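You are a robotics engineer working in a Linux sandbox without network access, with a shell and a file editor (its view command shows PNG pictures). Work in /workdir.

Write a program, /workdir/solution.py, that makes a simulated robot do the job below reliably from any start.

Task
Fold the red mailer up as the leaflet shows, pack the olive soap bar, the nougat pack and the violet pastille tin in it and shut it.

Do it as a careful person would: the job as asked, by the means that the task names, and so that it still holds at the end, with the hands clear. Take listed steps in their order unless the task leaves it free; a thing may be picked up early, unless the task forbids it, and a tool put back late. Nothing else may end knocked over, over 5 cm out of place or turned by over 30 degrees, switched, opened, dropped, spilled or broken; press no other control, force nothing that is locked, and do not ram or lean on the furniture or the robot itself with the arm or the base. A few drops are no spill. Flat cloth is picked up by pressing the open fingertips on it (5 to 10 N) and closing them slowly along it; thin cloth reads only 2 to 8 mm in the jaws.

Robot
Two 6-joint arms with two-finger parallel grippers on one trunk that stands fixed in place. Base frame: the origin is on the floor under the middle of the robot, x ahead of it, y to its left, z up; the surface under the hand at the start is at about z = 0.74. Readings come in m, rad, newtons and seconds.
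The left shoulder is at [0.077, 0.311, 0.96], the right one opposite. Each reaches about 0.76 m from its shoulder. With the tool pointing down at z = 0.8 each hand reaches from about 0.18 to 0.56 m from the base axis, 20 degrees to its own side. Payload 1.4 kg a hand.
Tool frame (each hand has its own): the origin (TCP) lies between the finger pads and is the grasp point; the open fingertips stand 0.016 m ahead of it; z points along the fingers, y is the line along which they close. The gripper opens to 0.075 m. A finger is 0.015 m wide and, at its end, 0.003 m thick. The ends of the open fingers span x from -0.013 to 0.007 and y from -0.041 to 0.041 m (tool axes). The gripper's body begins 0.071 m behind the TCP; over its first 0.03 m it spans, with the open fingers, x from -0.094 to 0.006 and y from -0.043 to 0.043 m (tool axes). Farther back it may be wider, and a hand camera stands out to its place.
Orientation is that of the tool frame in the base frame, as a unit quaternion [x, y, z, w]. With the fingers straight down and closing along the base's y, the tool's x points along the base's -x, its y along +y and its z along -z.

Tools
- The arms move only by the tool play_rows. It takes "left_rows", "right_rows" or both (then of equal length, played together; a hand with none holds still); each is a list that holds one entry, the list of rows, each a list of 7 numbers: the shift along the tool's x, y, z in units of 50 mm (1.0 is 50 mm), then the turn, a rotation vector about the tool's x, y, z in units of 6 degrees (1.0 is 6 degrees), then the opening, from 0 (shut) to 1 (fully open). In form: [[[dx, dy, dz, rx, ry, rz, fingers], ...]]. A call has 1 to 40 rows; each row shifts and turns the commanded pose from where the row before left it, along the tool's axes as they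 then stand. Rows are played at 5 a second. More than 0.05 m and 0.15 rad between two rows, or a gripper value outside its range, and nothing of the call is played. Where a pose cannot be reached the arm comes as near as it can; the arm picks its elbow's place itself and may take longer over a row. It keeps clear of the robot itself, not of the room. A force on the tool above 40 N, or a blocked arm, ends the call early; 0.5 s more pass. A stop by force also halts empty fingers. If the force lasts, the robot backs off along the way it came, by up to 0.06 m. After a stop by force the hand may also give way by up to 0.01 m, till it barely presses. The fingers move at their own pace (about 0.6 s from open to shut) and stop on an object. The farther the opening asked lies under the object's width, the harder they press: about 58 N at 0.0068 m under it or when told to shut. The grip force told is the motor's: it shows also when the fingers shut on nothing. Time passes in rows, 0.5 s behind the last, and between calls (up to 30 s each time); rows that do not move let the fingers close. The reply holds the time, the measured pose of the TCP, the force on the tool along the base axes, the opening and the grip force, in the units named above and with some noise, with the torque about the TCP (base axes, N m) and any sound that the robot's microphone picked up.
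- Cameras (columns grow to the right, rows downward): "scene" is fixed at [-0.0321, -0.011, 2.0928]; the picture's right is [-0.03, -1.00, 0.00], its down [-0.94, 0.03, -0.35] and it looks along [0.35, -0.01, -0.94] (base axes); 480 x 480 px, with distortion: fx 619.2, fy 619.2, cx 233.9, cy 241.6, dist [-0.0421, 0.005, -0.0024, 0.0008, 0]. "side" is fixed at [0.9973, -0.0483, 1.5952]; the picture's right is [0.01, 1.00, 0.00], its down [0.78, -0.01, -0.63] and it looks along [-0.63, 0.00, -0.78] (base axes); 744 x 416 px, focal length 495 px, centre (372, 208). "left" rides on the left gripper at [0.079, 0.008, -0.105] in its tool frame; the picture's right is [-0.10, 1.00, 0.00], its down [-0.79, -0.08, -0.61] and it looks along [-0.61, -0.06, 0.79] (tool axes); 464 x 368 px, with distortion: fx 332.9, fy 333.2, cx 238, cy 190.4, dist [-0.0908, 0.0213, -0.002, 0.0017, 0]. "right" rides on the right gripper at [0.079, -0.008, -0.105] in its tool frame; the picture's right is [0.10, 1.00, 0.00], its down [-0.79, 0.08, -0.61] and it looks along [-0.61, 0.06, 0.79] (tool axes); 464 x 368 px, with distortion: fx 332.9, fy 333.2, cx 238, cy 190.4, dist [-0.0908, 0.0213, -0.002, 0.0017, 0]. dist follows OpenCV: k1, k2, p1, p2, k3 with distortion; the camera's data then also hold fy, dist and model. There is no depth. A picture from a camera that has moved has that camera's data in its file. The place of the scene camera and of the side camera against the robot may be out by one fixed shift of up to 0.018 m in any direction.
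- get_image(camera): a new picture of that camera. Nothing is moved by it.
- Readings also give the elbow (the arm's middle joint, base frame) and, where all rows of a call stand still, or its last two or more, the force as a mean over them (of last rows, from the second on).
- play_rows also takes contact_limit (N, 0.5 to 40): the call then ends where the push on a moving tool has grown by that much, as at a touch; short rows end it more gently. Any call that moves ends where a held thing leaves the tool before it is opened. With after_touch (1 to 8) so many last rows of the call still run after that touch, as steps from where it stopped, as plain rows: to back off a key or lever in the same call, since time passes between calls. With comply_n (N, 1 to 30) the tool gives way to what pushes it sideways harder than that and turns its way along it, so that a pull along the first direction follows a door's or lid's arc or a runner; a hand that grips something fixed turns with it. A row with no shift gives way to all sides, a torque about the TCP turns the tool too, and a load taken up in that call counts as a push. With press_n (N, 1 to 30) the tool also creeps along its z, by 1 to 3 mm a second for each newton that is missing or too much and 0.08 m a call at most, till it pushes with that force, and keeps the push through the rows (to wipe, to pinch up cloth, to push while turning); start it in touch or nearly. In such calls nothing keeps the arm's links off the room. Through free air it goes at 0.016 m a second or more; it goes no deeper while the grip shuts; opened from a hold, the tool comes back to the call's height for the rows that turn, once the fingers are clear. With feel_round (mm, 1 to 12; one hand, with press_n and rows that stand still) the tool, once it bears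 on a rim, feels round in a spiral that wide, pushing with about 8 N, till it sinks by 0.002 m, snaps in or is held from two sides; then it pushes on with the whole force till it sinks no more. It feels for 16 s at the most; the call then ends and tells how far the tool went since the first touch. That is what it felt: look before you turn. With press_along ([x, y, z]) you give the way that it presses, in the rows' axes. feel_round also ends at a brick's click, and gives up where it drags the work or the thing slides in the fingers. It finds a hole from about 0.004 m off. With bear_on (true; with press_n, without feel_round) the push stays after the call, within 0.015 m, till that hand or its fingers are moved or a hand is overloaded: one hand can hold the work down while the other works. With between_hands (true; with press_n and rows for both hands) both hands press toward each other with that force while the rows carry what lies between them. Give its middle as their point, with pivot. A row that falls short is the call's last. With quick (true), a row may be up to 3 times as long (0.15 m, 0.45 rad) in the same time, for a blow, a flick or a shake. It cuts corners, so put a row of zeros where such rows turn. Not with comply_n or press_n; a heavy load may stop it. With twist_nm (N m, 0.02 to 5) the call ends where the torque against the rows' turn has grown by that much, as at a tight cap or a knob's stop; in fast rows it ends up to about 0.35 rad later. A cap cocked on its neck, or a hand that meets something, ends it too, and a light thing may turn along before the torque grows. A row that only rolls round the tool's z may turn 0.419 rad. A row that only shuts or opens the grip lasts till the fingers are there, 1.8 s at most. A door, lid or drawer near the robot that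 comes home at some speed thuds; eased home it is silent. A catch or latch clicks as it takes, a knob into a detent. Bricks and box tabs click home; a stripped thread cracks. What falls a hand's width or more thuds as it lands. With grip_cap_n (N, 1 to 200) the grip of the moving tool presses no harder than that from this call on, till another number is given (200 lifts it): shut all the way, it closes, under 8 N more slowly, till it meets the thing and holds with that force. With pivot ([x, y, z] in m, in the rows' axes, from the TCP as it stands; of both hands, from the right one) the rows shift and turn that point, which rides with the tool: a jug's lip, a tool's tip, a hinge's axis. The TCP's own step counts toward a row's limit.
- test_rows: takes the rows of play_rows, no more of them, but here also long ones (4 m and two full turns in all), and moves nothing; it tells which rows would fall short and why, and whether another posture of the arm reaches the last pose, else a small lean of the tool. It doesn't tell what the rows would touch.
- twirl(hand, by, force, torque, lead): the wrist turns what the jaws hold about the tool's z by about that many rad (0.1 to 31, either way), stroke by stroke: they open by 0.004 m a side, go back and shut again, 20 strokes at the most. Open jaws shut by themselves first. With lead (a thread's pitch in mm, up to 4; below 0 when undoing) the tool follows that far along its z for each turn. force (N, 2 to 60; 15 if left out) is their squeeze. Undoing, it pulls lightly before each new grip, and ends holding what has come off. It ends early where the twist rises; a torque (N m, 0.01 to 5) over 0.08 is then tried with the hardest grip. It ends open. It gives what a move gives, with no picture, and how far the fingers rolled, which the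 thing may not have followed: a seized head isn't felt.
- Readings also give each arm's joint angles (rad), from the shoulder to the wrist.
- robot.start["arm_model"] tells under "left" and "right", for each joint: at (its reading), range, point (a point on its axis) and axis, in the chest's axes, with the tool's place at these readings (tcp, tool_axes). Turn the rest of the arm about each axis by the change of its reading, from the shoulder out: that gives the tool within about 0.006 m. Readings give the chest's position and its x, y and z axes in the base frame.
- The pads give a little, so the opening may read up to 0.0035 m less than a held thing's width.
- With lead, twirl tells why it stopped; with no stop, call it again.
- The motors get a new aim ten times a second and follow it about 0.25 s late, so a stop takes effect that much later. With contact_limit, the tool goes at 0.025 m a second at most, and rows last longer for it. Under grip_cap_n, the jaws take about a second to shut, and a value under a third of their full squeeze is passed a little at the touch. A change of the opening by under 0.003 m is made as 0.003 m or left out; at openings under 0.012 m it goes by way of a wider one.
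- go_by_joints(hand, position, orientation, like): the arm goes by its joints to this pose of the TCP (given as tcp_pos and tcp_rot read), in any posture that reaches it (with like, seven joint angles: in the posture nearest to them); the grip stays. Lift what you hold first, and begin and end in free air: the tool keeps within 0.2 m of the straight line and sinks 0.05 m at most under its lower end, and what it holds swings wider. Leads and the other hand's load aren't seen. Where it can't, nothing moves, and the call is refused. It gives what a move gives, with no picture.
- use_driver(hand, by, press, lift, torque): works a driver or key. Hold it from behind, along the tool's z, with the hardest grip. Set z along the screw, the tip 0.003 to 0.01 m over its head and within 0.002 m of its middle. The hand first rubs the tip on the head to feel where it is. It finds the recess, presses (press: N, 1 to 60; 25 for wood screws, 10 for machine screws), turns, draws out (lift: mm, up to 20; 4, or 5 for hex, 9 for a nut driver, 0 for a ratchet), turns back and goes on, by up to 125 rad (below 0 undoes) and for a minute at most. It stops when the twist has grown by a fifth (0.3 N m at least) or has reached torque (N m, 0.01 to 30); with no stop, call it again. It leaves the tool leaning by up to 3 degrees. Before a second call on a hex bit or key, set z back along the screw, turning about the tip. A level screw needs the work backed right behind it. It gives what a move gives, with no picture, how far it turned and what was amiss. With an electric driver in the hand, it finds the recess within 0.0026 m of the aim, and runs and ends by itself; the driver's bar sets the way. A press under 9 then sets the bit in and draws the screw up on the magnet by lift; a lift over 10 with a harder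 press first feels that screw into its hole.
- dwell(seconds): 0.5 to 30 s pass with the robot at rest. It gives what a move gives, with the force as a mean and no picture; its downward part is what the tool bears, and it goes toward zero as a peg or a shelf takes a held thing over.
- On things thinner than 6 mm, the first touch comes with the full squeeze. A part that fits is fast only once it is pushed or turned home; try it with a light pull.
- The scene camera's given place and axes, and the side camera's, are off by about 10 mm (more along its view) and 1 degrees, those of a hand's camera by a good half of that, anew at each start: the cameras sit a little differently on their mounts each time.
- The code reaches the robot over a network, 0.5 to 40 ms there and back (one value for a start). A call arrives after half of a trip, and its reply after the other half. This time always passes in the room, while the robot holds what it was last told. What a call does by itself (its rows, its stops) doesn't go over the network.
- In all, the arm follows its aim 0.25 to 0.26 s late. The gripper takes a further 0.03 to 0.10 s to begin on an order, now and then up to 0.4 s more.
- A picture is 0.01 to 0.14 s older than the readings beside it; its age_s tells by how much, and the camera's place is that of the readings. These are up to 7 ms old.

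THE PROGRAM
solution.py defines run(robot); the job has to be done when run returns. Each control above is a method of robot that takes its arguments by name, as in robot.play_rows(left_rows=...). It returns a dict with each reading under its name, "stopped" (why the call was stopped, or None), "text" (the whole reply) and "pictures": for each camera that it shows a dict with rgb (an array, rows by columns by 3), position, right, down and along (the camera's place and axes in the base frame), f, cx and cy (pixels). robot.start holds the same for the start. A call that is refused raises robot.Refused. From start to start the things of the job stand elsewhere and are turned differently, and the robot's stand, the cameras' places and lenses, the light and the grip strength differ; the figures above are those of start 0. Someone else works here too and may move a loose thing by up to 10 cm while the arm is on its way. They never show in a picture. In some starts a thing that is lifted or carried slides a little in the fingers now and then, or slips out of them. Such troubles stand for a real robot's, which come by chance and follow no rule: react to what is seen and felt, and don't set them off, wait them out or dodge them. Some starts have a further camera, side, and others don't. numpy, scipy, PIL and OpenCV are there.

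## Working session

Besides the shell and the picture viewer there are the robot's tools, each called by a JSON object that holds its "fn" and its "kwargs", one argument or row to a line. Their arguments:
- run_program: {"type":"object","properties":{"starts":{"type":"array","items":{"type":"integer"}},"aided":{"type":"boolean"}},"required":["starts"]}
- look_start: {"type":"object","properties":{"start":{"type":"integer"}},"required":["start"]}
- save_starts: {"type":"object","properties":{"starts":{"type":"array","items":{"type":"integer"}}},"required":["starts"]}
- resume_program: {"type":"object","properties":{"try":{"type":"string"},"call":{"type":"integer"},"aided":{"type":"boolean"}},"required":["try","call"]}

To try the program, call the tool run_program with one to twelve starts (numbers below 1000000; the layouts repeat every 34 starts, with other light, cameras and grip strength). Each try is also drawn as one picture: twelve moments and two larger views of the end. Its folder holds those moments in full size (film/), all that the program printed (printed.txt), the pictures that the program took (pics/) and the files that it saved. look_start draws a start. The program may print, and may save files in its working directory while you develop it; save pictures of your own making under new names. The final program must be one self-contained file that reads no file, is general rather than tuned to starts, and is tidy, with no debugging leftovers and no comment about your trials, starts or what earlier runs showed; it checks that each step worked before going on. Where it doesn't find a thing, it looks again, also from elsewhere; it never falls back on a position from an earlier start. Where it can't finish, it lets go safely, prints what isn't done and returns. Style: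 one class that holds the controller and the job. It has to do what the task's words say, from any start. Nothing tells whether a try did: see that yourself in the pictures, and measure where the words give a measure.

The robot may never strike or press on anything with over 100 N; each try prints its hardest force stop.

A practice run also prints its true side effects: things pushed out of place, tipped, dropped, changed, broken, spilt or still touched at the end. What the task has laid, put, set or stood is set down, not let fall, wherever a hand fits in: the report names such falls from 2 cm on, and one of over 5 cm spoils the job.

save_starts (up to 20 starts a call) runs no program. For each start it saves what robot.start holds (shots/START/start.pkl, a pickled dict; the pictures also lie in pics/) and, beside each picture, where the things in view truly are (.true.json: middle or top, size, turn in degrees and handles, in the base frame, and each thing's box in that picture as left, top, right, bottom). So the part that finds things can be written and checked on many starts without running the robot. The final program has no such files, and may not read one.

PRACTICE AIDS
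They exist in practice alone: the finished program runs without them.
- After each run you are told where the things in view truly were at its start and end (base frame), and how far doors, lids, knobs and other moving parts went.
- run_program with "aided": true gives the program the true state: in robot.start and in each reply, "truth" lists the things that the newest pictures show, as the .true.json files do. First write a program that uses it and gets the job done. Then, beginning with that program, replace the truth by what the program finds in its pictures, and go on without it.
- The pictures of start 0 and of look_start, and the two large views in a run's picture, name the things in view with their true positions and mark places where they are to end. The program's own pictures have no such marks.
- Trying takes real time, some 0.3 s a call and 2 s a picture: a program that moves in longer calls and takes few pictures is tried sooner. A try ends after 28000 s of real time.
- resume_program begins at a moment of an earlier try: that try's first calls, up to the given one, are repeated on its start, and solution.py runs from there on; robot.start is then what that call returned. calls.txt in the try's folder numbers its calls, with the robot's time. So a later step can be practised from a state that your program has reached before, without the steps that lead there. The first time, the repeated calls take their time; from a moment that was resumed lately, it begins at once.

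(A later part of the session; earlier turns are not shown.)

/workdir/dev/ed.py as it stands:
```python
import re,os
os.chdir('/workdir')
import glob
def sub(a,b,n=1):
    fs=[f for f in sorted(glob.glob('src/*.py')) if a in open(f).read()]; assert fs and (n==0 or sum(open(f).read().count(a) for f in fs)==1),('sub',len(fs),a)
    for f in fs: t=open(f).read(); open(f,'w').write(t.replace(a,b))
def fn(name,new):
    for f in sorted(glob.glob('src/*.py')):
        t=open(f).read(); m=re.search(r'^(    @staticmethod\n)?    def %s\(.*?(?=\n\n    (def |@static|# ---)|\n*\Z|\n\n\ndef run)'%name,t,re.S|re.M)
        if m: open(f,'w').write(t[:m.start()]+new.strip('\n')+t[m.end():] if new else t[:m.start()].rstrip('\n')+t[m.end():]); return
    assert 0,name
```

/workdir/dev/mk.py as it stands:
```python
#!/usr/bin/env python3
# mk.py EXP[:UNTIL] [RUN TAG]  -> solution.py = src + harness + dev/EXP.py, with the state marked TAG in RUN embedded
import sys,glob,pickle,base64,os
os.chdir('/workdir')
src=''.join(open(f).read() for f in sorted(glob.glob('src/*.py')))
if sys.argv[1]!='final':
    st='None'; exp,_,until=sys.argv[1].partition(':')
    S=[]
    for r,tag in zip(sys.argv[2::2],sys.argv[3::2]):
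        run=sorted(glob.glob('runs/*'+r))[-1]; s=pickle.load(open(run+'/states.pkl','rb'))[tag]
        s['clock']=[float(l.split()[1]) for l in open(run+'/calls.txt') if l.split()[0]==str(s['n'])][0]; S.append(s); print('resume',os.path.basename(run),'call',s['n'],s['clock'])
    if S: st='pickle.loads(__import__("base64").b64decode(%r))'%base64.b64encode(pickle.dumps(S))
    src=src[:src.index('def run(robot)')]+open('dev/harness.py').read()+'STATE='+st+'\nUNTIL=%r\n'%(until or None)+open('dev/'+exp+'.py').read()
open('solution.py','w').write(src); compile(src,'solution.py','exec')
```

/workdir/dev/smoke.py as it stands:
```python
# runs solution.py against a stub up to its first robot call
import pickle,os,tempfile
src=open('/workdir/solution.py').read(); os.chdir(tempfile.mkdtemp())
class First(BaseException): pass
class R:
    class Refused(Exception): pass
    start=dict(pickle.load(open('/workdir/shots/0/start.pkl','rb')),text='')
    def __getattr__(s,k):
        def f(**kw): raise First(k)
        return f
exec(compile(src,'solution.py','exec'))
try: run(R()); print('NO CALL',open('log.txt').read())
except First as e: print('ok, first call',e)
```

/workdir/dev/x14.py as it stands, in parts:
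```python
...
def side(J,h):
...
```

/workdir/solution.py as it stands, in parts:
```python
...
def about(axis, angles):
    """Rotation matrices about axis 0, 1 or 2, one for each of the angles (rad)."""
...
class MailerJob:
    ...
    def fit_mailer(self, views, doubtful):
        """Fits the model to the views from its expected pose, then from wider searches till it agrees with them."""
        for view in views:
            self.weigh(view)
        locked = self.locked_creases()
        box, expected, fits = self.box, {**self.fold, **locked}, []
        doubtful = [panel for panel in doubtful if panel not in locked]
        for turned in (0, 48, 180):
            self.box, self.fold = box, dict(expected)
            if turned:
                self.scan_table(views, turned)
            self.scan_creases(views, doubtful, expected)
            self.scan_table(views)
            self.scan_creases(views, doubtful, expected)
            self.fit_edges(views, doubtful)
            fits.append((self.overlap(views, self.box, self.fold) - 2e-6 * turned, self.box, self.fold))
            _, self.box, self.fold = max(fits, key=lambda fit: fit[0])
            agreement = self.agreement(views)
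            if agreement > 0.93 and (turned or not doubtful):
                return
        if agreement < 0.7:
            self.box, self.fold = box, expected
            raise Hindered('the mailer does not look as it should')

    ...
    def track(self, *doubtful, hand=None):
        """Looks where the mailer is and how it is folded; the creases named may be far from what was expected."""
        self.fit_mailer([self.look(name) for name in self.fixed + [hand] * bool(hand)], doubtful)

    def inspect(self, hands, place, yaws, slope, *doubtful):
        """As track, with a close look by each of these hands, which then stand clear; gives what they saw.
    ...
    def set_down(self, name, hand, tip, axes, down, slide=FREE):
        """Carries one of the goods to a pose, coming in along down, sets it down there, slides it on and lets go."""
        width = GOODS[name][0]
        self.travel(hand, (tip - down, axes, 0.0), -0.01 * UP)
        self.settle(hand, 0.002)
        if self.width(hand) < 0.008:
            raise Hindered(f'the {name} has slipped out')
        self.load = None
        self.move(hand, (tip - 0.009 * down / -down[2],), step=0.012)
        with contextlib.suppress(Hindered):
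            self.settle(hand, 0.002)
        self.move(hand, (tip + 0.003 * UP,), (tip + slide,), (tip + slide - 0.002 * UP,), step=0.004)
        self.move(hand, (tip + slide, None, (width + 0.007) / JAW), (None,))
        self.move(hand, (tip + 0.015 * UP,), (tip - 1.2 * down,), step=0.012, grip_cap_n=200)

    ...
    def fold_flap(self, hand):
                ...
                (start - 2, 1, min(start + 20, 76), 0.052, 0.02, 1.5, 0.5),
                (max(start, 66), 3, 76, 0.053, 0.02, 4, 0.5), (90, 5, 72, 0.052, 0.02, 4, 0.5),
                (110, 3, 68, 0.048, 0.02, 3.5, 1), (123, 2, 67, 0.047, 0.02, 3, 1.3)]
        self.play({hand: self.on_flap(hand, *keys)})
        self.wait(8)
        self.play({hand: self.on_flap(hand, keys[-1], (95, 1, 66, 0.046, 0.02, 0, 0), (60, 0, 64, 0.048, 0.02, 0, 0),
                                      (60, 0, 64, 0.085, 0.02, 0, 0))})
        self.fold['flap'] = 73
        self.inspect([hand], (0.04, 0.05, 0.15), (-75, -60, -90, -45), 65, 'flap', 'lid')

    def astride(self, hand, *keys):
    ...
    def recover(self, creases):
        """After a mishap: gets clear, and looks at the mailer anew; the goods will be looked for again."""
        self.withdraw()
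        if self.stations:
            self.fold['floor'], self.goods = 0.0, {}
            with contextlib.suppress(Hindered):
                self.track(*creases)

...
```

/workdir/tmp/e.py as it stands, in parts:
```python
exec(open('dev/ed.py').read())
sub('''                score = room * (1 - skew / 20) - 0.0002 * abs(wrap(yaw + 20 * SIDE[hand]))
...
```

View /workdir/tmp/m.png

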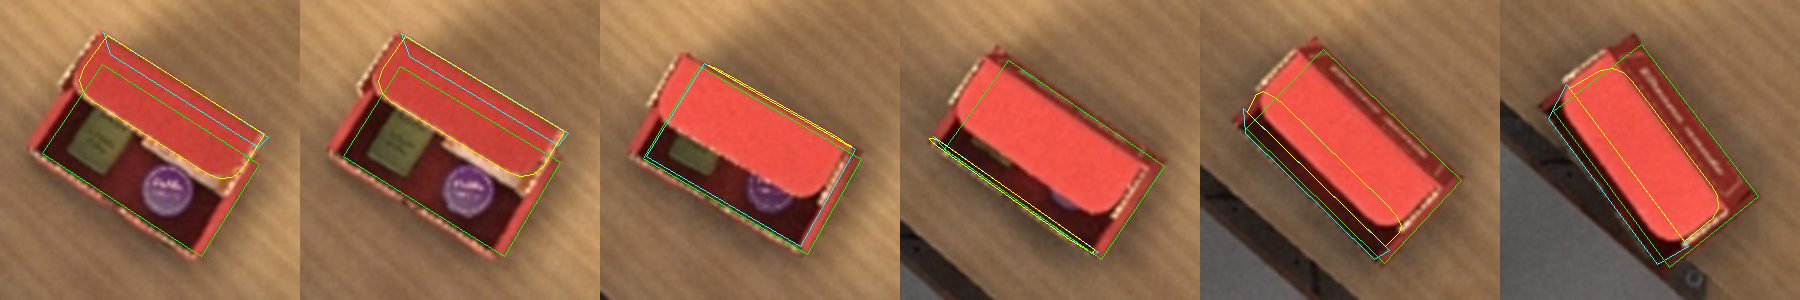

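```bash
cd /workdir && export OMP_NUM_THREADS=1 && python3 - <<'EOF'
exec(open('dev/ed.py').read())
sub('''        """Fits the model to the views from its expected pose, then from wider searches till it agrees with them."""
''','''        """Fits the model to the views from its expected pose, then from wider searches till it agrees with them.

        In a single view a box may look the same both ways round, so there it isn't tried turned about."""
''')
sub("        for turned in (0, 48, 180):\n","        for turned in (0, 48) if locked and len(views) == 1 else (0, 48, 180):\n")
sub("""        self.inspect([hand], (0.04, 0.05, 0.15), (-75, -60, -90, -45), 65, 'flap', 'lid')
""","""        self.inspect_lid(hand, 'flap', 'lid')

    def inspect_lid(self, hand, *doubtful):
        \"\"\"Looks along the creases of lid and tuck flap, from where their angles show best.\"\"\"
        self.inspect([hand], (0.04, 0.05, 0.15), (-75, -60, -90, -45), 65, *doubtful)
""")
sub('''        """After a mishap: gets clear, and looks at the mailer anew; the goods will be looked for again."""
''','''        """After a mishap: gets clear, and looks at the mailer anew; the goods will be looked for again.

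        One fixed camera alone can't tell how far the lid has come down, so a hand then looks from the side."""
''')
sub("""            with contextlib.suppress(Hindered):
                self.track(*creases)
""","""            expected = dict(self.fold)
            with contextlib.suppress(Hindered, self.robot.Refused):
                self.track(*creases)
                if 'flap' in creases and len(self.fixed) == 1:
                    self.fold = expected
                    self.inspect_lid('left', *creases)
""")
EOF
python3 dev/onecam.py && python3 dev/mk.py final && python3 dev/smoke.py && awk 'length>120' solution.py | wc -l && diff tmp/final_111.py solution.py; cp -r src src_113; cp solution.py tmp/final_113.py
```

```text
['512_scene', '510_left'] [ 0.382 -0.035  6.571] {'lid': 5, 'flap': 71, 'left wing': 85, 'right wing': 89} 0.96
['521_scene'] [ 0.384 -0.027  7.854] {'lid': 5, 'flap': 71, 'left wing': 80, 'right wing': 89} 0.97
['540_scene'] [ 0.371 -0.027 10.018] {'lid': 17, 'flap': 130, 'left wing': 115, 'right wing': 90} 0.88
['546_scene'] [ 0.316 -0.047  4.55 ] {'lid': 52, 'flap': 125, 'left wing': 115, 'right wing': 79} 0.97
['552_scene'] [ 0.276 -0.057 -4.424] {'lid': 11, 'flap': -3, 'left wing': 116, 'right wing': 90} 0.99
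['607_scene'] [  0.231  -0.053 -12.621] {'lid': 12, 'flap': -1, 'left wing': 116, 'right wing': 90} 0.99
ok, first call play_rows
0
880c880,882
<         """Fits the model to the views from its expected pose, then from wider searches till it agrees with them."""
---
>         """Fits the model to the views from its expected pose, then from wider searches till it agrees with them.
> 
>         In a single view a box may look the same both ways round, so there it isn't tried turned about."""
886c888
<         for turned in (0, 48, 180):
---
>         for turned in (0, 48) if locked and len(views) == 1 else (0, 48, 180):
2127c2129,2133
<         self.inspect([hand], (0.04, 0.05, 0.15), (-75, -60, -90, -45), 65, 'flap', 'lid')
---
>         self.inspect_lid(hand, 'flap', 'lid')
> 
>     def inspect_lid(self, hand, *doubtful):
>         """Looks along the creases of lid and tuck flap, from where their angles show best."""
>         self.inspect([hand], (0.04, 0.05, 0.15), (-75, -60, -90, -45), 65, *doubtful)
2291c2297,2299
<         """After a mishap: gets clear, and looks at the mailer anew; the goods will be looked for again."""
---
>         """After a mishap: gets clear, and looks at the mailer anew; the goods will be looked for again.
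> 
>         One fixed camera alone can't tell how far the lid has come down, so a hand then looks from the side."""
2295c2303,2304
<             with contextlib.suppress(Hindered):
---
>             expected = dict(self.fold)
>             with contextlib.suppress(Hindered, self.robot.Refused):
2296a2306,2308
>                 if 'flap' in creases and len(self.fixed) == 1:
>                     self.fold = expected
>                     self.inspect_lid('left', *creases)
```

{"fn": "run_program", "kwargs": {
  "starts": [23802,23804,23806,23807,23808,23815,23816,23817,23819,23822,23824,23828]
}}

```text
start 23802: the program ran to its end; ended at 1195 s after 602 calls; force stops 0; side effects: none; picture: runs/114_start23802/film.png
truly, at the start (base frame, m): red mailer middle [0.31, -0.009, 0.741], turned -108.0 degrees; olive soap bar middle [0.616, 0.095, 0.748], turned 0.0 degrees; red mailer inside top [0.313, -0.01, 0.743], turned -108.0 degrees; nougat pack middle [0.494, -0.346, 0.748], turned 44.0 degrees; violet pastille tin middle [0.473, 0.099, 0.748], turned -156.0 degrees; red mailer right back ear middle [0.354, -0.143, 0.741], turned to 0.0 degrees (shut 90.0, open 0.0); red mailer right wall top middle [0.26, -0.161, 0.741], turned to 0.0 degrees (shut 90.0, open 0.0); red mailer right inner wall middle [0.25, -0.193, 0.741], turned to 0.0 degrees (shut 90.0, open 0.0); red mailer right lid wing middle [0.438, -0.161, 0.741], turned to 0.0 degrees (shut 90.0, open 0.0); red mailer right outer wall middle [0.271, -0.128, 0.741], turned to -0.0 degrees (shut 90.0, open 0.0); red mailer back wall middle [0.391, -0.035, 0.741], turned to -0.0 degrees (shut 90.0, open 0.0); red mailer lid middle [0.471, -0.061, 0.741], turned to -0.0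 degrees (shut 90.0, open 0.0); red mailer right front ear middle [0.194, -0.091, 0.741], turned to -0.0 degrees (shut 90.0, open 0.0); red mailer tuck flap middle [0.547, -0.086, 0.741], turned to -0.0 degrees (shut 90.0, open 0.0); red mailer front wall middle [0.229, 0.018, 0.741], turned to 0.0 degrees (shut 90.0, open 0.0); small tower leg middle [0.249, -0.464, 0.766], turned -90.0 degrees
truly, at the end (base frame, m): small tower leg middle [0.249, -0.464, 0.766], turned -90.0 degrees; tower arch middle [0.318, -0.485, 0.762], turned -90.0 degrees; small tower leg middle [0.255, -0.533, 0.766], turned 90.0 degrees; tower arch middle [0.37, -0.485, 0.762], turned -90.0 degrees; tower arch middle [0.318, -0.57, 0.762], turned -90.0 degrees; small tower leg middle [0.249, -0.596, 0.766], turned 0.0 degrees; tower arch middle [0.37, -0.57, 0.762], turned -90.0 degrees; large tower leg middle [0.447, -0.481, 0.773], turned 180.0 degrees; small tower leg middle [0.249, -0.653, 0.766], turned -90.0 degrees; large tower leg middle [0.437, -0.567, 0.773], turned -90.0 degrees; large tower leg middle [0.52, -0.491, 0.773], turned 0.0 degrees; narrow tower shaft middle [0.29, -0.71, 0.761], turned -90.0 degrees; large tower leg middle [0.52, -0.567, 0.773], turned -90.0 degrees; red mailer right wall top middle [0.394, -0.127, 0.804], turned to 90.9 degrees (shut 90.0, open 0.0); red mailer right outer wall middle [0.394, -0.13, 0.773], turned to 89.6 degrees (shut 90.0, open 0.0); red mailer right inner wall middle [0.393, -0.123, 0.773], turned to 88.5 degrees (shut 90.0, open 0.0)
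truly, parts that move: red mailer right back ear turns from 90 (shut) to 0 (open) degrees: 0 at the start, -20.4 to 146.4 on the way, 89.5 at the end; red mailer right wall top turns from 90 (shut) to 0 (open) degrees: 0 at the start, 0 to 92.3 on the way, 90.9 at the end; red mailer right inner wall turns from 90 (shut) to 0 (open) degrees: 0 at the start, 0 to 120.2 on the way, 88.5 at the end; red mailer right lid wing turns from 90 (shut) to 0 (open) degrees: 0 at the start, 0 to 151 on the way, 89.6 at the end; red mailer right outer wall turns from 90 (shut) to 0 (open) degrees: -0 at the start, -0 to 90.5 on the way, 89.6 at the end; red mailer back wall turns from 90 (shut) to 0 (open) degrees: -0 at the start, -0 to 145.1 on the way, 91 at the end; red mailer lid turns from 90 (shut) to 0 (open) degrees: -0 at the start, -3.5 to 91.5 on the way, 91.5 at the end; red mailer right front ear turns from 90 (shut) to 0 (open) degrees: -0 at the start, -15.2 to 152.1 on the way, 89.5 at the end
While moving the pastille tin aside: the pastille tin is not in the jaws
The mailer is folded, packed and shut.

start 23804: the program ran to its end; ended at 1250 s after 572 calls; force stops 0; side effects: none; picture: runs/114_start23804/film.png
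truly, at the start (base frame, m): red mailer middle [0.475, 0.09, 0.741], turned -124.0 degrees; olive soap bar middle [0.657, 0.277, 0.748], turned -162.0 degrees; red mailer inside top [0.478, 0.088, 0.743], turned -124.0 degrees; nougat pack middle [0.532, -0.177, 0.748], turned -119.0 degrees; violet pastille tin middle [0.443, 0.3, 0.748], turned 115.0 degrees; red mailer right inner wall middle [0.367, -0.071, 0.741], turned to 0.0 degrees (shut 90.0, open 0.0); red mailer right wall top middle [0.386, -0.043, 0.741], turned to 0.0 degrees (shut 90.0, open 0.0); red mailer right front ear middle [0.342, 0.043, 0.741], turned to -0.0 degrees (shut 90.0, open 0.0); red mailer right outer wall middle [0.405, -0.014, 0.741], turned to -0.0 degrees (shut 90.0, open 0.0); red mailer right back ear middle [0.482, -0.051, 0.741], turned to 0.0 degrees (shut 90.0, open 0.0); red mailer front wall middle [0.404, 0.138, 0.741], turned to 0.0 degrees (shut 90.0, open 0.0); red mailer left front ear middle [0.468, 0.232, 0.741], turned to -0.0 degrees (shut 90.0, open 0.0); small tower leg middle [0.349, -0.314, 0.766], turned -90.0 degrees; red mailer right lid wing middle [0.557, -0.091, 0.741], turned to 0.0 degrees (shut 90.0, open 0.0); red mailer back wall middle [0.546, 0.043, 0.741], turned to -0.0 degrees (shut 90.0, open 0.0); red mailer left outer wall middle [0.544, 0.194, 0.741], turned to -0.0 degrees (shut 90.0, open 0.0)
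truly, at the end (base frame, m): red mailer left wall top middle [0.378, 0.138, 0.804], turned to 92.5 degrees (shut 90.0, open 0.0); red mailer left outer wall middle [0.377, 0.141, 0.773], turned to 89.6 degrees (shut 90.0, open 0.0); red mailer left inner wall middle [0.379, 0.134, 0.773], turned to 86.9 degrees (shut 90.0, open 0.0); red mailer left lid wing middle [0.381, 0.129, 0.779], turned to 92.9 degrees (shut 90.0, open 0.0)
truly, parts that move: red mailer right inner wall turns from 90 (shut) to 0 (open) degrees: 0 at the start, 0 to 118.3 on the way, 89.1 at the end; red mailer right wall top turns from 90 (shut) to 0 (open) degrees: 0 at the start, 0 to 97.7 on the way, 90.3 at the end; red mailer right front ear turns from 90 (shut) to 0 (open) degrees: -0 at the start, -22 to 154.4 on the way, 89.5 at the end; red mailer right outer wall turns from 90 (shut) to 0 (open) degrees: -0 at the start, -0 to 90.6 on the way, 89.6 at the end; red mailer right back ear turns from 90 (shut) to 0 (open) degrees: 0 at the start, -21.9 to 143.6 on the way, 89.5 at the end; red mailer front wall turns from 90 (shut) to 0 (open) degrees: 0 at the start, -2.2 to 146 on the way, 89.4 at the end; red mailer left front ear turns from 90 (shut) to 0 (open) degrees: -0 at the start, -22 to 155.3 on the way, 89.5 at the end; red mailer right lid wing turns from 90 (shut) to 0 (open) degrees: 0 at the start, 0 to 152.2 on the way, 91 at the end
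The mailer is folded, packed and shut.

start 23806: the program ran to its end; ended at 1270 s after 579 calls; force stops 0; side effects: none; picture: runs/114_start23806/film.png
truly, at the start (base frame, m): red mailer middle [0.417, -0.08, 0.741], turned -90.0 degrees; olive soap bar middle [0.566, 0.16, 0.748], turned -23.0 degrees; red mailer inside top [0.421, -0.08, 0.743], turned -90.0 degrees; nougat pack middle [0.536, -0.344, 0.748], turned -64.0 degrees; violet pastille tin middle [0.382, 0.238, 0.748], turned -32.0 degrees; red mailer left front ear middle [0.333, 0.034, 0.741], turned to -0.0 degrees (shut 90.0, open 0.0); red mailer left wall top middle [0.417, 0.08, 0.741], turned to 0.0 degrees (shut 90.0, open 0.0); red mailer left inner wall middle [0.417, 0.114, 0.741], turned to 0.0 degrees (shut 90.0, open 0.0); red mailer left outer wall middle [0.417, 0.045, 0.741], turned to -0.0 degrees (shut 90.0, open 0.0); red mailer front wall middle [0.332, -0.08, 0.741], turned to 0.0 degrees (shut 90.0, open 0.0); red mailer right front ear middle [0.333, -0.194, 0.741], turned to -0.0 degrees (shut 90.0, open 0.0); red mailer left back ear middle [0.501, 0.034, 0.741], turned to 0.0 degrees (shut 90.0, open 0.0); red mailer right outer wall middle [0.417, -0.205, 0.741], turned to -0.0 degrees (shut 90.0, open 0.0); red mailer right wall top middle [0.417, -0.24, 0.741], turned to 0.0 degrees (shut 90.0, open 0.0); red mailer right inner wall middle [0.417, -0.274, 0.741], turned to 0.0 degrees (shut 90.0, open 0.0); red mailer back wall middle [0.503, -0.08, 0.741], turned to -0.0 degrees (shut 90.0, open 0.0)
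truly, at the end (base frame, m): small tower leg middle [0.299, -0.414, 0.766], turned -90.0 degrees; small tower leg middle [0.305, -0.483, 0.766], turned 90.0 degrees; tower arch middle [0.368, -0.435, 0.762], turned -90.0 degrees; small tower leg middle [0.299, -0.546, 0.766], turned 0.0 degrees; tower arch middle [0.368, -0.52, 0.762], turned -90.0 degrees; tower arch middle [0.42, -0.435, 0.762], turned -90.0 degrees; small tower leg middle [0.299, -0.603, 0.766], turned -90.0 degrees; tower arch middle [0.42, -0.52, 0.762], turned -90.0 degrees; large tower leg middle [0.497, -0.431, 0.773], turned 180.0 degrees; large tower leg middle [0.487, -0.517, 0.773], turned -90.0 degrees; narrow tower shaft middle [0.34, -0.66, 0.761], turned -90.0 degrees; large tower leg middle [0.57, -0.441, 0.773], turned 0.0 degrees; large tower leg middle [0.57, -0.517, 0.773], turned -90.0 degrees; tower base middle [0.5, -0.655, 0.747], turned -90.0 degrees; red mailer right wall top middle [0.418, -0.109, 0.805], turned to 83.8 degrees (shut 90.0, open 0.0); red mailer right outer wall middle [0.418, -0.112, 0.773], turned to 89.6 degrees (shut 90.0, open 0.0)
truly, parts that move: red mailer left front ear turns from 90 (shut) to 0 (open) degrees: -0 at the start, -17.7 to 149.4 on the way, 89.5 at the end; red mailer left wall top turns from 90 (shut) to 0 (open) degrees: 0 at the start, -0.1 to 98.1 on the way, 93.2 at the end; red mailer left inner wall turns from 90 (shut) to 0 (open) degrees: 0 at the start, 0 to 116.3 on the way, 86.2 at the end; red mailer left outer wall turns from 90 (shut) to 0 (open) degrees: -0 at the start, -0 to 90.4 on the way, 89.6 at the end; red mailer front wall turns from 90 (shut) to 0 (open) degrees: 0 at the start, -3.4 to 144.4 on the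 way, 89.4 at the end; red mailer right front ear turns from 90 (shut) to 0 (open) degrees: -0 at the start, -17.7 to 150.4 on the way, 89.5 at the end; red mailer left back ear turns from 90 (shut) to 0 (open) degrees: 0 at the start, -22.2 to 146 on the way, 89.5 at the end; red mailer right outer wall turns from 90 (shut) to 0 (open) degrees: -0 at the start, -0 to 90.5 on the way, 89.6 at the end
The mailer is folded, packed and shut.

start 23807: the program ran to its end; ended at 1200 s after 548 calls; force stops 0; side effects: none; picture: runs/114_start23807/film.png
truly, at the start (base frame, m): red mailer middle [0.364, 0.035, 0.741], turned -105.0 degrees; olive soap bar middle [0.545, 0.195, 0.748], turned 86.0 degrees; red mailer inside top [0.367, 0.034, 0.743], turned -105.0 degrees; nougat pack middle [0.381, -0.317, 0.748], turned -85.0 degrees; violet pastille tin middle [0.528, 0.288, 0.748], turned -9.0 degrees; red mailer right outer wall middle [0.331, -0.086, 0.741], turned to -0.0 degrees (shut 90.0, open 0.0); red mailer right wall top middle [0.322, -0.119, 0.741], turned to 0.0 degrees (shut 90.0, open 0.0); red mailer left front ear middle [0.312, 0.167, 0.741], turned to -0.0 degrees (shut 90.0, open 0.0); red mailer right front ear middle [0.253, -0.053, 0.741], turned to -0.0 degrees (shut 90.0, open 0.0); red mailer right inner wall middle [0.313, -0.152, 0.741], turned to 0.0 degrees (shut 90.0, open 0.0); red mailer left wall top middle [0.405, 0.189, 0.741], turned to 0.0 degrees (shut 90.0, open 0.0); red mailer left inner wall middle [0.414, 0.222, 0.741], turned to 0.0 degrees (shut 90.0, open 0.0); red mailer right back ear middle [0.415, -0.097, 0.741], turned to 0.0 degrees (shut 90.0, open 0.0); red mailer left outer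 wall middle [0.396, 0.156, 0.741], turned to -0.0 degrees (shut 90.0, open 0.0); red mailer front wall middle [0.281, 0.057, 0.741], turned to 0.0 degrees (shut 90.0, open 0.0); red mailer back wall middle [0.446, 0.013, 0.741], turned to -0.0 degrees (shut 90.0, open 0.0)
truly, at the end (base frame, m): red mailer left wall top middle [0.365, 0.124, 0.804], turned to 92.4 degrees (shut 90.0, open 0.0); red mailer left outer wall middle [0.364, 0.128, 0.773], turned to 89.6 degrees (shut 90.0, open 0.0); red mailer left inner wall middle [0.366, 0.121, 0.773], turned to 86.9 degrees (shut 90.0, open 0.0); red mailer left lid wing middle [0.368, 0.117, 0.779], turned to 89.0 degrees (shut 90.0, open 0.0); small tower leg middle [0.299, -0.496, 0.766], turned 0.0 degrees; small tower leg middle [0.299, -0.553, 0.766], turned -90.0 degrees; small tower leg middle [0.305, -0.433, 0.766], turned 90.0 degrees; small tower leg middle [0.299, -0.364, 0.766], turned -90.0 degrees
truly, parts that move: red mailer right outer wall turns from 90 (shut) to 0 (open) degrees: -0 at the start, -0.1 to 90.5 on the way, 89.6 at the end; red mailer right wall top turns from 90 (shut) to 0 (open) degrees: 0 at the start, 0 to 97.9 on the way, 84.8 at the end; red mailer left front ear turns from 90 (shut) to 0 (open) degrees: -0 at the start, -20.4 to 151.7 on the way, 89.5 at the end; red mailer right front ear turns from 90 (shut) to 0 (open) degrees: -0 at the start, -20.4 to 153.4 on the way, 89.5 at the end; red mailer right inner wall turns from 90 (shut) to 0 (open) degrees: 0 at the start, 0 to 112.2 on the way, 94.6 at the end; red mailer left wall top turns from 90 (shut) to 0 (open) degrees: 0 at the start, -0.2 to 98.1 on the way, 92.4 at the end; red mailer left inner wall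 turns from 90 (shut) to 0 (open) degrees: 0 at the start, 0 to 108.8 on the way, 86.9 at the end; red mailer right back ear turns from 90 (shut) to 0 (open) degrees: 0 at the start, -23.1 to 146.1 on the way, 89.5 at the end
While packing the pastille tin: stopped in row 4 (left hand): the held thing left the tool; the commanded pose is now the measured one
The mailer is folded, packed and shut.

start 23808: the program ran to its end; ended at 1328 s after 615 calls; force stops 0; side effects: none; picture: runs/114_start23808/film.png
truly, at the start (base frame, m): red mailer middle [0.438, 0.067, 0.741], turned -75.0 degrees; olive soap bar middle [0.661, 0.248, 0.748], turned -31.0 degrees; red mailer inside top [0.442, 0.068, 0.743], turned -75.0 degrees; nougat pack middle [0.634, -0.177, 0.748], turned -128.0 degrees; violet pastille tin middle [0.373, 0.347, 0.748], turned 143.0 degrees; red mailer left inner wall middle [0.389, 0.255, 0.741], turned to 0.0 degrees (shut 90.0, open 0.0); red mailer left wall top middle [0.397, 0.222, 0.741], turned to 0.0 degrees (shut 90.0, open 0.0); red mailer left outer wall middle [0.406, 0.188, 0.741], turned to -0.0 degrees (shut 90.0, open 0.0); red mailer left front ear middle [0.328, 0.156, 0.741], turned to -0.0 degrees (shut 90.0, open 0.0); red mailer left back ear middle [0.49, 0.199, 0.741], turned to 0.0 degrees (shut 90.0, open 0.0); red mailer front wall middle [0.355, 0.046, 0.741], turned to 0.0 degrees (shut 90.0, open 0.0); red mailer right front ear middle [0.385, -0.064, 0.741], turned to -0.0 degrees (shut 90.0, open 0.0); red mailer left lid wing middle [0.575, 0.212, 0.741], turned to 0.0 degrees (shut 90.0, open 0.0); red mailer right outer wall middle [0.469, -0.054, 0.741], turned to -0.0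 degrees (shut 90.0, open 0.0); red mailer right wall top middle [0.478, -0.087, 0.741], turned to 0.0 degrees (shut 90.0, open 0.0); red mailer back wall middle [0.521, 0.089, 0.741], turned to -0.0 degrees (shut 90.0, open 0.0)
truly, at the end (base frame, m): red mailer left wall top middle [0.364, 0.129, 0.805], turned to 84.5 degrees (shut 90.0, open 0.0); red mailer left outer wall middle [0.363, 0.132, 0.773], turned to 89.6 degrees (shut 90.0, open 0.0); red mailer left inner wall middle [0.365, 0.125, 0.774], turned to 94.8 degrees (shut 90.0, open 0.0); red mailer left lid wing middle [0.367, 0.122, 0.779], turned to 89.1 degrees (shut 90.0, open 0.0)
truly, parts that move: red mailer left inner wall turns from 90 (shut) to 0 (open) degrees: 0 at the start, 0 to 113 on the way, 94.8 at the end; red mailer left wall top turns from 90 (shut) to 0 (open) degrees: 0 at the start, -0.1 to 98.4 on the way, 84.5 at the end; red mailer left outer wall turns from 90 (shut) to 0 (open) degrees: -0 at the start, -0 to 90.4 on the way, 89.6 at the end; red mailer left front ear turns from 90 (shut) to 0 (open) degrees: -0 at the start, -18.6 to 153.7 on the way, 89.5 at the end; red mailer left back ear turns from 90 (shut) to 0 (open) degrees: 0 at the start, -24.4 to 145 on the way, 89.5 at the end; red mailer front wall turns from 90 (shut) to 0 (open) degrees: 0 at the start, -3.5 to 144.7 on the way, 89.4 at the end; red mailer right front ear turns from 90 (shut) to 0 (open) degrees: -0 at the start, -18.6 to 151.4 on the way, 89.5 at the end; red mailer left lid wing turns from 90 (shut) to 0 (open) degrees: 0 at the start, 0 to 144.5 on the way, 89.1 at the end
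The mailer is folded, packed and shut.

start 23815: the program ran to its end; ended at 1259 s after 569 calls; force stops 0; side effects: none; picture: runs/114_start23815/film.png
truly, at the start (base frame, m): red mailer middle [0.355, -0.054, 0.741], turned -61.0 degrees; olive soap bar middle [0.279, 0.228, 0.748], turned 19.0 degrees; red mailer inside top [0.358, -0.052, 0.743], turned -61.0 degrees; nougat pack middle [0.569, -0.164, 0.748], turned -170.0 degrees; violet pastille tin middle [0.601, 0.228, 0.748], turned 90.0 degrees; red mailer right front ear middle [0.336, -0.194, 0.741], turned to -0.0 degrees (shut 90.0, open 0.0); red mailer right outer wall middle [0.415, -0.164, 0.741], turned to -0.0 degrees (shut 90.0, open 0.0); red mailer right wall top middle [0.432, -0.194, 0.741], turned to 0.0 degrees (shut 90.0, open 0.0); red mailer front wall middle [0.28, -0.095, 0.741], turned to 0.0 degrees (shut 90.0, open 0.0); red mailer right inner wall middle [0.448, -0.224, 0.741], turned to 0.0 degrees (shut 90.0, open 0.0); red mailer right back ear middle [0.483, -0.113, 0.741], turned to 0.0 degrees (shut 90.0, open 0.0); red mailer left inner wall middle [0.262, 0.116, 0.741], turned to 0.0 degrees (shut 90.0, open 0.0); red mailer left wall top middle [0.278, 0.086, 0.741], turned to 0.0 degrees (shut 90.0, open 0.0); red mailer left back ear middle [0.374, 0.086, 0.741], turned to 0.0 degrees (shut 90.0, open 0.0); red mailer left outer wall middle [0.295, 0.055, 0.741], turned to -0.0 degrees (shut 90.0, open 0.0); red mailer back wall middle [0.43, -0.013, 0.741], turned to -0.0 degrees (shut 90.0, open 0.0)
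truly, at the end (base frame, m): red mailer middle [0.413, -0.027, 0.741], turned -80.0 degrees; small tower leg middle [0.299, -0.546, 0.766], turned 0.0 degrees; small tower leg middle [0.305, -0.483, 0.766], turned 90.0 degrees; small tower leg middle [0.299, -0.603, 0.766], turned -90.0 degrees; small tower leg middle [0.299, -0.414, 0.766], turned -90.0 degrees; red mailer left wall top middle [0.398, 0.062, 0.804], turned to 93.5 degrees (shut 90.0, open 0.0)
truly, parts that move: red mailer right front ear turns from 90 (shut) to 0 (open) degrees: -0 at the start, -20.5 to 156.3 on the way, 89.5 at the end; red mailer right outer wall turns from 90 (shut) to 0 (open) degrees: -0 at the start, -0 to 90.8 on the way, 89.6 at the end; red mailer right wall top turns from 90 (shut) to 0 (open) degrees: 0 at the start, 0 to 97.9 on the way, 92.7 at the end; red mailer front wall turns from 90 (shut) to 0 (open) degrees: 0 at the start, -1.6 to 145.5 on the way, 89.4 at the end; red mailer right inner wall turns from 90 (shut) to 0 (open) degrees: 0 at the start, 0 to 116.9 on the way, 86.6 at the end; red mailer right back ear turns from 90 (shut) to 0 (open) degrees: 0 at the start, -20.5 to 145 on the way, 89.5 at the end; red mailer left inner wall turns from 90 (shut) to 0 (open) degrees: 0 at the start, 0 to 115.1 on the way, 85.9 at the end; red mailer left wall top turns from 90 (shut) to 0 (open) degrees: 0 at the start, -0.1 to 98.2 on the way, 93.5 at the end
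While packing the soap bar: the soap bar is no longer where it was
The mailer is folded, packed and shut.

start 23816: the program ran to its end; ended at 1233 s after 561 calls; force stops 0; side effects: none; picture: runs/114_start23816/film.png
truly, at the start (base frame, m): red mailer middle [0.335, 0.003, 0.741], turned -84.0 degrees; olive soap bar middle [0.542, 0.241, 0.748], turned -63.0 degrees; red mailer inside top [0.339, 0.004, 0.743], turned -84.0 degrees; nougat pack middle [0.363, -0.272, 0.748], turned 75.0 degrees; violet pastille tin middle [0.311, 0.303, 0.748], turned 12.0 degrees; red mailer left inner wall middle [0.314, 0.196, 0.741], turned to 0.0 degrees (shut 90.0, open 0.0); red mailer left wall top middle [0.318, 0.162, 0.741], turned to 0.0 degrees (shut 90.0, open 0.0); red mailer left outer wall middle [0.322, 0.127, 0.741], turned to -0.0 degrees (shut 90.0, open 0.0); red mailer left back ear middle [0.406, 0.125, 0.741], turned to 0.0 degrees (shut 90.0, open 0.0); red mailer left lid wing middle [0.492, 0.126, 0.741], turned to 0.0 degrees (shut 90.0, open 0.0); red mailer right front ear middle [0.264, -0.119, 0.741], turned to -0.0 degrees (shut 90.0, open 0.0); red mailer left front ear middle [0.239, 0.107, 0.741], turned to -0.0 degrees (shut 90.0, open 0.0); red mailer front wall middle [0.25, -0.006, 0.741], turned to -0.0 degrees (shut 90.0, open 0.0); red mailer right outer wall middle [0.349, -0.121, 0.741], turned to -0.0 degrees (shut 90.0, open 0.0); red mailer right wall top middle [0.353, -0.156, 0.741], turned to 0.0 degrees (shut 90.0, open 0.0); red mailer right inner wall middle [0.356, -0.19, 0.741], turned to 0.0 degrees (shut 90.0, open 0.0)
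truly, at the end (base frame, m): red mailer left wall top middle [0.351, 0.125, 0.804], turned to 91.1 degrees (shut 90.0, open 0.0); red mailer left outer wall middle [0.35, 0.128, 0.773], turned to 89.6 degrees (shut 90.0, open 0.0); red mailer left inner wall middle [0.352, 0.121, 0.773], turned to 88.3 degrees (shut 90.0, open 0.0); red mailer left lid wing middle [0.354, 0.116, 0.779], turned to 91.4 degrees (shut 90.0, open 0.0); small tower leg middle [0.299, -0.496, 0.766], turned 0.0 degrees; small tower leg middle [0.299, -0.553, 0.766], turned -90.0 degrees; small tower leg middle [0.305, -0.433, 0.766], turned 90.0 degrees; small tower leg middle [0.299, -0.364, 0.766], turned -90.0 degrees
truly, parts that move: red mailer left inner wall turns from 90 (shut) to 0 (open) degrees: 0 at the start, 0 to 118.6 on the way, 88.3 at the end; red mailer left wall top turns from 90 (shut) to 0 (open) degrees: 0 at the start, -0.1 to 98.4 on the way, 91.1 at the end; red mailer left outer wall turns from 90 (shut) to 0 (open) degrees: -0 at the start, -0 to 90.4 on the way, 89.6 at the end; red mailer left back ear turns from 90 (shut) to 0 (open) degrees: 0 at the start, -18.7 to 150.4 on the way, 89.5 at the end; red mailer left lid wing turns from 90 (shut) to 0 (open) degrees: 0 at the start, 0 to 152.9 on the way, 91.4 at the end; red mailer right front ear turns from 90 (shut) to 0 (open) degrees: -0 at the start, -18.7 to 150.8 on the way, 89.5 at the end; red mailer left front ear turns from 90 (shut) to 0 (open) degrees: -0 at the start, -18.7 to 149.7 on the way, 89.5 at the end; red mailer front wall turns from 90 (shut) to 0 (open) degrees: -0 at the start, -2.7 to 144.7 on the way, 89.4 at the end
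The mailer is folded, packed and shut.

start 23817: the program ran to its end; ended at 1242 s after 546 calls; force stops 0; side effects: none; picture: runs/114_start23817/film.png
truly, at the start (base frame, m): red mailer middle [0.445, 0.002, 0.741], turned -103.0 degrees; olive soap bar middle [0.44, 0.281, 0.748], turned -94.0 degrees; red mailer inside top [0.449, 0.001, 0.743], turned -103.0 degrees; nougat pack middle [0.597, -0.255, 0.748], turned 179.0 degrees; violet pastille tin middle [0.353, 0.244, 0.748], turned 26.0 degrees; red mailer left front ear middle [0.388, 0.131, 0.741], turned to -0.0 degrees (shut 90.0, open 0.0); red mailer right front ear middle [0.338, -0.091, 0.741], turned to -0.0 degrees (shut 90.0, open 0.0); red mailer front wall middle [0.362, 0.021, 0.741], turned to 0.0 degrees (shut 90.0, open 0.0); red mailer left outer wall middle [0.473, 0.124, 0.741], turned to -0.0 degrees (shut 90.0, open 0.0); red mailer left wall top middle [0.481, 0.158, 0.741], turned to 0.0 degrees (shut 90.0, open 0.0); red mailer right outer wall middle [0.417, -0.12, 0.741], turned to -0.0 degrees (shut 90.0, open 0.0); red mailer left inner wall middle [0.488, 0.191, 0.741], turned to 0.0 degrees (shut 90.0, open 0.0); red mailer right wall top middle [0.41, -0.154, 0.741], turned to 0.0 degrees (shut 90.0, open 0.0); red mailer right inner wall middle [0.402, -0.188, 0.741], turned to 0.0 degrees (shut 90.0, open 0.0); red mailer left back ear middle [0.552, 0.094, 0.741], turned to 0.0 degrees (shut 90.0, open 0.0); red mailer right back ear middle [0.502, -0.128, 0.741], turned to 0.0 degrees (shut 90.0, open 0.0)
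truly, at the end (base frame, m): red mailer middle [0.397, 0.037, 0.741], turned -77.0 degrees; small tower leg middle [0.355, -0.433, 0.766], turned 90.0 degrees; small tower leg middle [0.349, -0.496, 0.766], turned 0.0 degrees; small tower leg middle [0.349, -0.364, 0.766], turned -90.0 degrees; small tower leg middle [0.349, -0.553, 0.766], turned -90.0 degrees; tower arch middle [0.418, -0.47, 0.762], turned -90.0 degrees; tower arch middle [0.418, -0.385, 0.762], turned -90.0 degrees; tower arch middle [0.47, -0.47, 0.762], turned -90.0 degrees; narrow tower shaft middle [0.39, -0.61, 0.761], turned -90.0 degrees; tower arch middle [0.47, -0.385, 0.762], turned -90.0 degrees; large tower leg middle [0.537, -0.467, 0.773], turned -90.0 degrees; large tower leg middle [0.547, -0.381, 0.773], turned 180.0 degrees; tower base middle [0.55, -0.605, 0.747], turned -90.0 degrees; large tower leg middle [0.62, -0.467, 0.773], turned -90.0 degrees; large tower leg middle [0.62, -0.391, 0.773], turned 0.0 degrees
truly, parts that move: red mailer left front ear turns from 90 (shut) to 0 (open) degrees: -0 at the start, -18.6 to 154.1 on the way, 89.5 at the end; red mailer right front ear turns from 90 (shut) to 0 (open) degrees: -0 at the start, -18.6 to 155.4 on the way, 89.5 at the end; red mailer front wall turns from 90 (shut) to 0 (open) degrees: 0 at the start, -4.3 to 144.7 on the way, 89.4 at the end; red mailer left outer wall turns from 90 (shut) to 0 (open) degrees: -0 at the start, -0 to 90.4 on the way, 89.6 at the end; red mailer left wall top turns from 90 (shut) to 0 (open) degrees: 0 at the start, -0.2 to 98.1 on the way, 89.7 at the end; red mailer right outer wall turns from 90 (shut) to 0 (open) degrees: -0 at the start, -0 to 90.6 on the way, 89.6 at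 the end; red mailer left inner wall turns from 90 (shut) to 0 (open) degrees: 0 at the start, 0 to 116.6 on the way, 89.6 at the end; red mailer right wall top turns from 90 (shut) to 0 (open) degrees: 0 at the start, 0 to 97.8 on the way, 83.6 at the end
The mailer is folded, packed and shut.

start 23819: the program ran to its end; ended at 1181 s after 566 calls; force stops 0; side effects: none; picture: runs/114_start23819/film.png
truly, at the start (base frame, m): red mailer middle [0.394, -0.047, 0.741], turned -99.0 degrees; olive soap bar middle [0.521, 0.149, 0.748], turned 54.0 degrees; red mailer inside top [0.398, -0.048, 0.743], turned -99.0 degrees; nougat pack middle [0.56, -0.319, 0.748], turned -42.0 degrees; violet pastille tin middle [0.266, 0.161, 0.748], turned -107.0 degrees; red mailer right outer wall middle [0.375, -0.171, 0.741], turned to -0.0 degrees (shut 90.0, open 0.0); red mailer right wall top middle [0.369, -0.205, 0.741], turned to 0.0 degrees (shut 90.0, open 0.0); red mailer left front ear middle [0.328, 0.078, 0.741], turned to -0.0 degrees (shut 90.0, open 0.0); red mailer right front ear middle [0.293, -0.147, 0.741], turned to -0.0 degrees (shut 90.0, open 0.0); red mailer right inner wall middle [0.364, -0.239, 0.741], turned to 0.0 degrees (shut 90.0, open 0.0); red mailer left wall top middle [0.419, 0.111, 0.741], turned to 0.0 degrees (shut 90.0, open 0.0); red mailer left outer wall middle [0.413, 0.076, 0.741], turned to -0.0 degrees (shut 90.0, open 0.0); red mailer right back ear middle [0.46, -0.173, 0.741], turned to 0.0 degrees (shut 90.0, open 0.0); red mailer left inner wall middle [0.424, 0.145, 0.741], turned to 0.0 degrees (shut 90.0, open 0.0); red mailer front wall middle [0.31, -0.034, 0.741], turned to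 0.0 degrees (shut 90.0, open 0.0); red mailer back wall middle [0.479, -0.06, 0.741], turned to -0.0 degrees (shut 90.0, open 0.0)
truly, at the end (base frame, m): small tower leg middle [0.249, -0.464, 0.766], turned -90.0 degrees; tower arch middle [0.318, -0.485, 0.762], turned -90.0 degrees; small tower leg middle [0.255, -0.533, 0.766], turned 90.0 degrees; tower arch middle [0.37, -0.485, 0.762], turned -90.0 degrees; tower arch middle [0.318, -0.57, 0.762], turned -90.0 degrees; small tower leg middle [0.249, -0.596, 0.766], turned 0.0 degrees; tower arch middle [0.37, -0.57, 0.762], turned -90.0 degrees; large tower leg middle [0.447, -0.481, 0.773], turned 180.0 degrees; small tower leg middle [0.249, -0.653, 0.766], turned -90.0 degrees; large tower leg middle [0.437, -0.567, 0.773], turned -90.0 degrees; large tower leg middle [0.52, -0.491, 0.773], turned 0.0 degrees; narrow tower shaft middle [0.29, -0.71, 0.761], turned -90.0 degrees; large tower leg middle [0.52, -0.567, 0.773], turned -90.0 degrees; red mailer right wall top middle [0.387, -0.121, 0.805], turned to 83.0 degrees (shut 90.0, open 0.0); red mailer right outer wall middle [0.388, -0.124, 0.773], turned to 89.6 degrees (shut 90.0, open 0.0); tower base middle [0.45, -0.705, 0.747], turned -90.0 degrees
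truly, parts that move: red mailer right outer wall turns from 90 (shut) to 0 (open) degrees: -0 at the start, -0 to 90.4 on the way, 89.6 at the end; red mailer right wall top turns from 90 (shut) to 0 (open) degrees: 0 at the start, 0 to 97.6 on the way, 83 at the end; red mailer left front ear turns from 90 (shut) to 0 (open) degrees: -0 at the start, -16.5 to 149.6 on the way, 89.5 at the end; red mailer right front ear turns from 90 (shut) to 0 (open) degrees: -0 at the start, -16.5 to 150 on the way, 89.5 at the end; red mailer right inner wall turns from 90 (shut) to 0 (open) degrees: 0 at the start, 0 to 118.5 on the way, 96.3 at the end; red mailer left wall top turns from 90 (shut) to 0 (open) degrees: 0 at the start, -0.2 to 98.2 on the way, 92.7 at the end; red mailer left outer wall turns from 90 (shut) to 0 (open) degrees: -0 at the start, -0 to 90.4 on the way, 89.6 at the end; red mailer right back ear turns from 90 (shut) to 0 (open) degrees: 0 at the start, -18.9 to 148.4 on the way, 89.5 at the end
The mailer is folded, packed and shut.

start 23822: the program ran to its end; ended at 1216 s after 550 calls; force stops 0; side effects: none; picture: runs/114_start23822/film.png
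truly, at the start (base frame, m): red mailer middle [0.453, -0.053, 0.741], turned -99.0 degrees; olive soap bar middle [0.606, 0.215, 0.748], turned 137.0 degrees; red mailer inside top [0.457, -0.054, 0.743], turned -99.0 degrees; nougat pack middle [0.409, -0.336, 0.748], turned 78.0 degrees; violet pastille tin middle [0.418, 0.244, 0.748], turned -60.0 degrees; red mailer left front ear middle [0.388, 0.072, 0.741], turned to -0.0 degrees (shut 90.0, open 0.0); red mailer right front ear middle [0.352, -0.152, 0.741], turned to -0.0 degrees (shut 90.0, open 0.0); red mailer front wall middle [0.369, -0.04, 0.741], turned to 0.0 degrees (shut 90.0, open 0.0); red mailer left outer wall middle [0.473, 0.07, 0.741], turned to -0.0 degrees (shut 90.0, open 0.0); red mailer left wall top middle [0.478, 0.104, 0.741], turned to 0.0 degrees (shut 90.0, open 0.0); red mailer right outer wall middle [0.433, -0.177, 0.741], turned to -0.0 degrees (shut 90.0, open 0.0); red mailer right wall top middle [0.427, -0.211, 0.741], turned to 0.0 degrees (shut 90.0, open 0.0); red mailer left inner wall middle [0.483, 0.138, 0.741], turned to 0.0 degrees (shut 90.0, open 0.0); red mailer right inner wall middle [0.422, -0.245, 0.741], turned to 0.0 degrees (shut 90.0, open 0.0); red mailer right back ear middle [0.518, -0.179, 0.741], turned to 0.0 degrees (shut 90.0, open 0.0); red mailer left back ear middle [0.554, 0.046, 0.741], turned to 0.0 degrees (shut 90.0, open 0.0)
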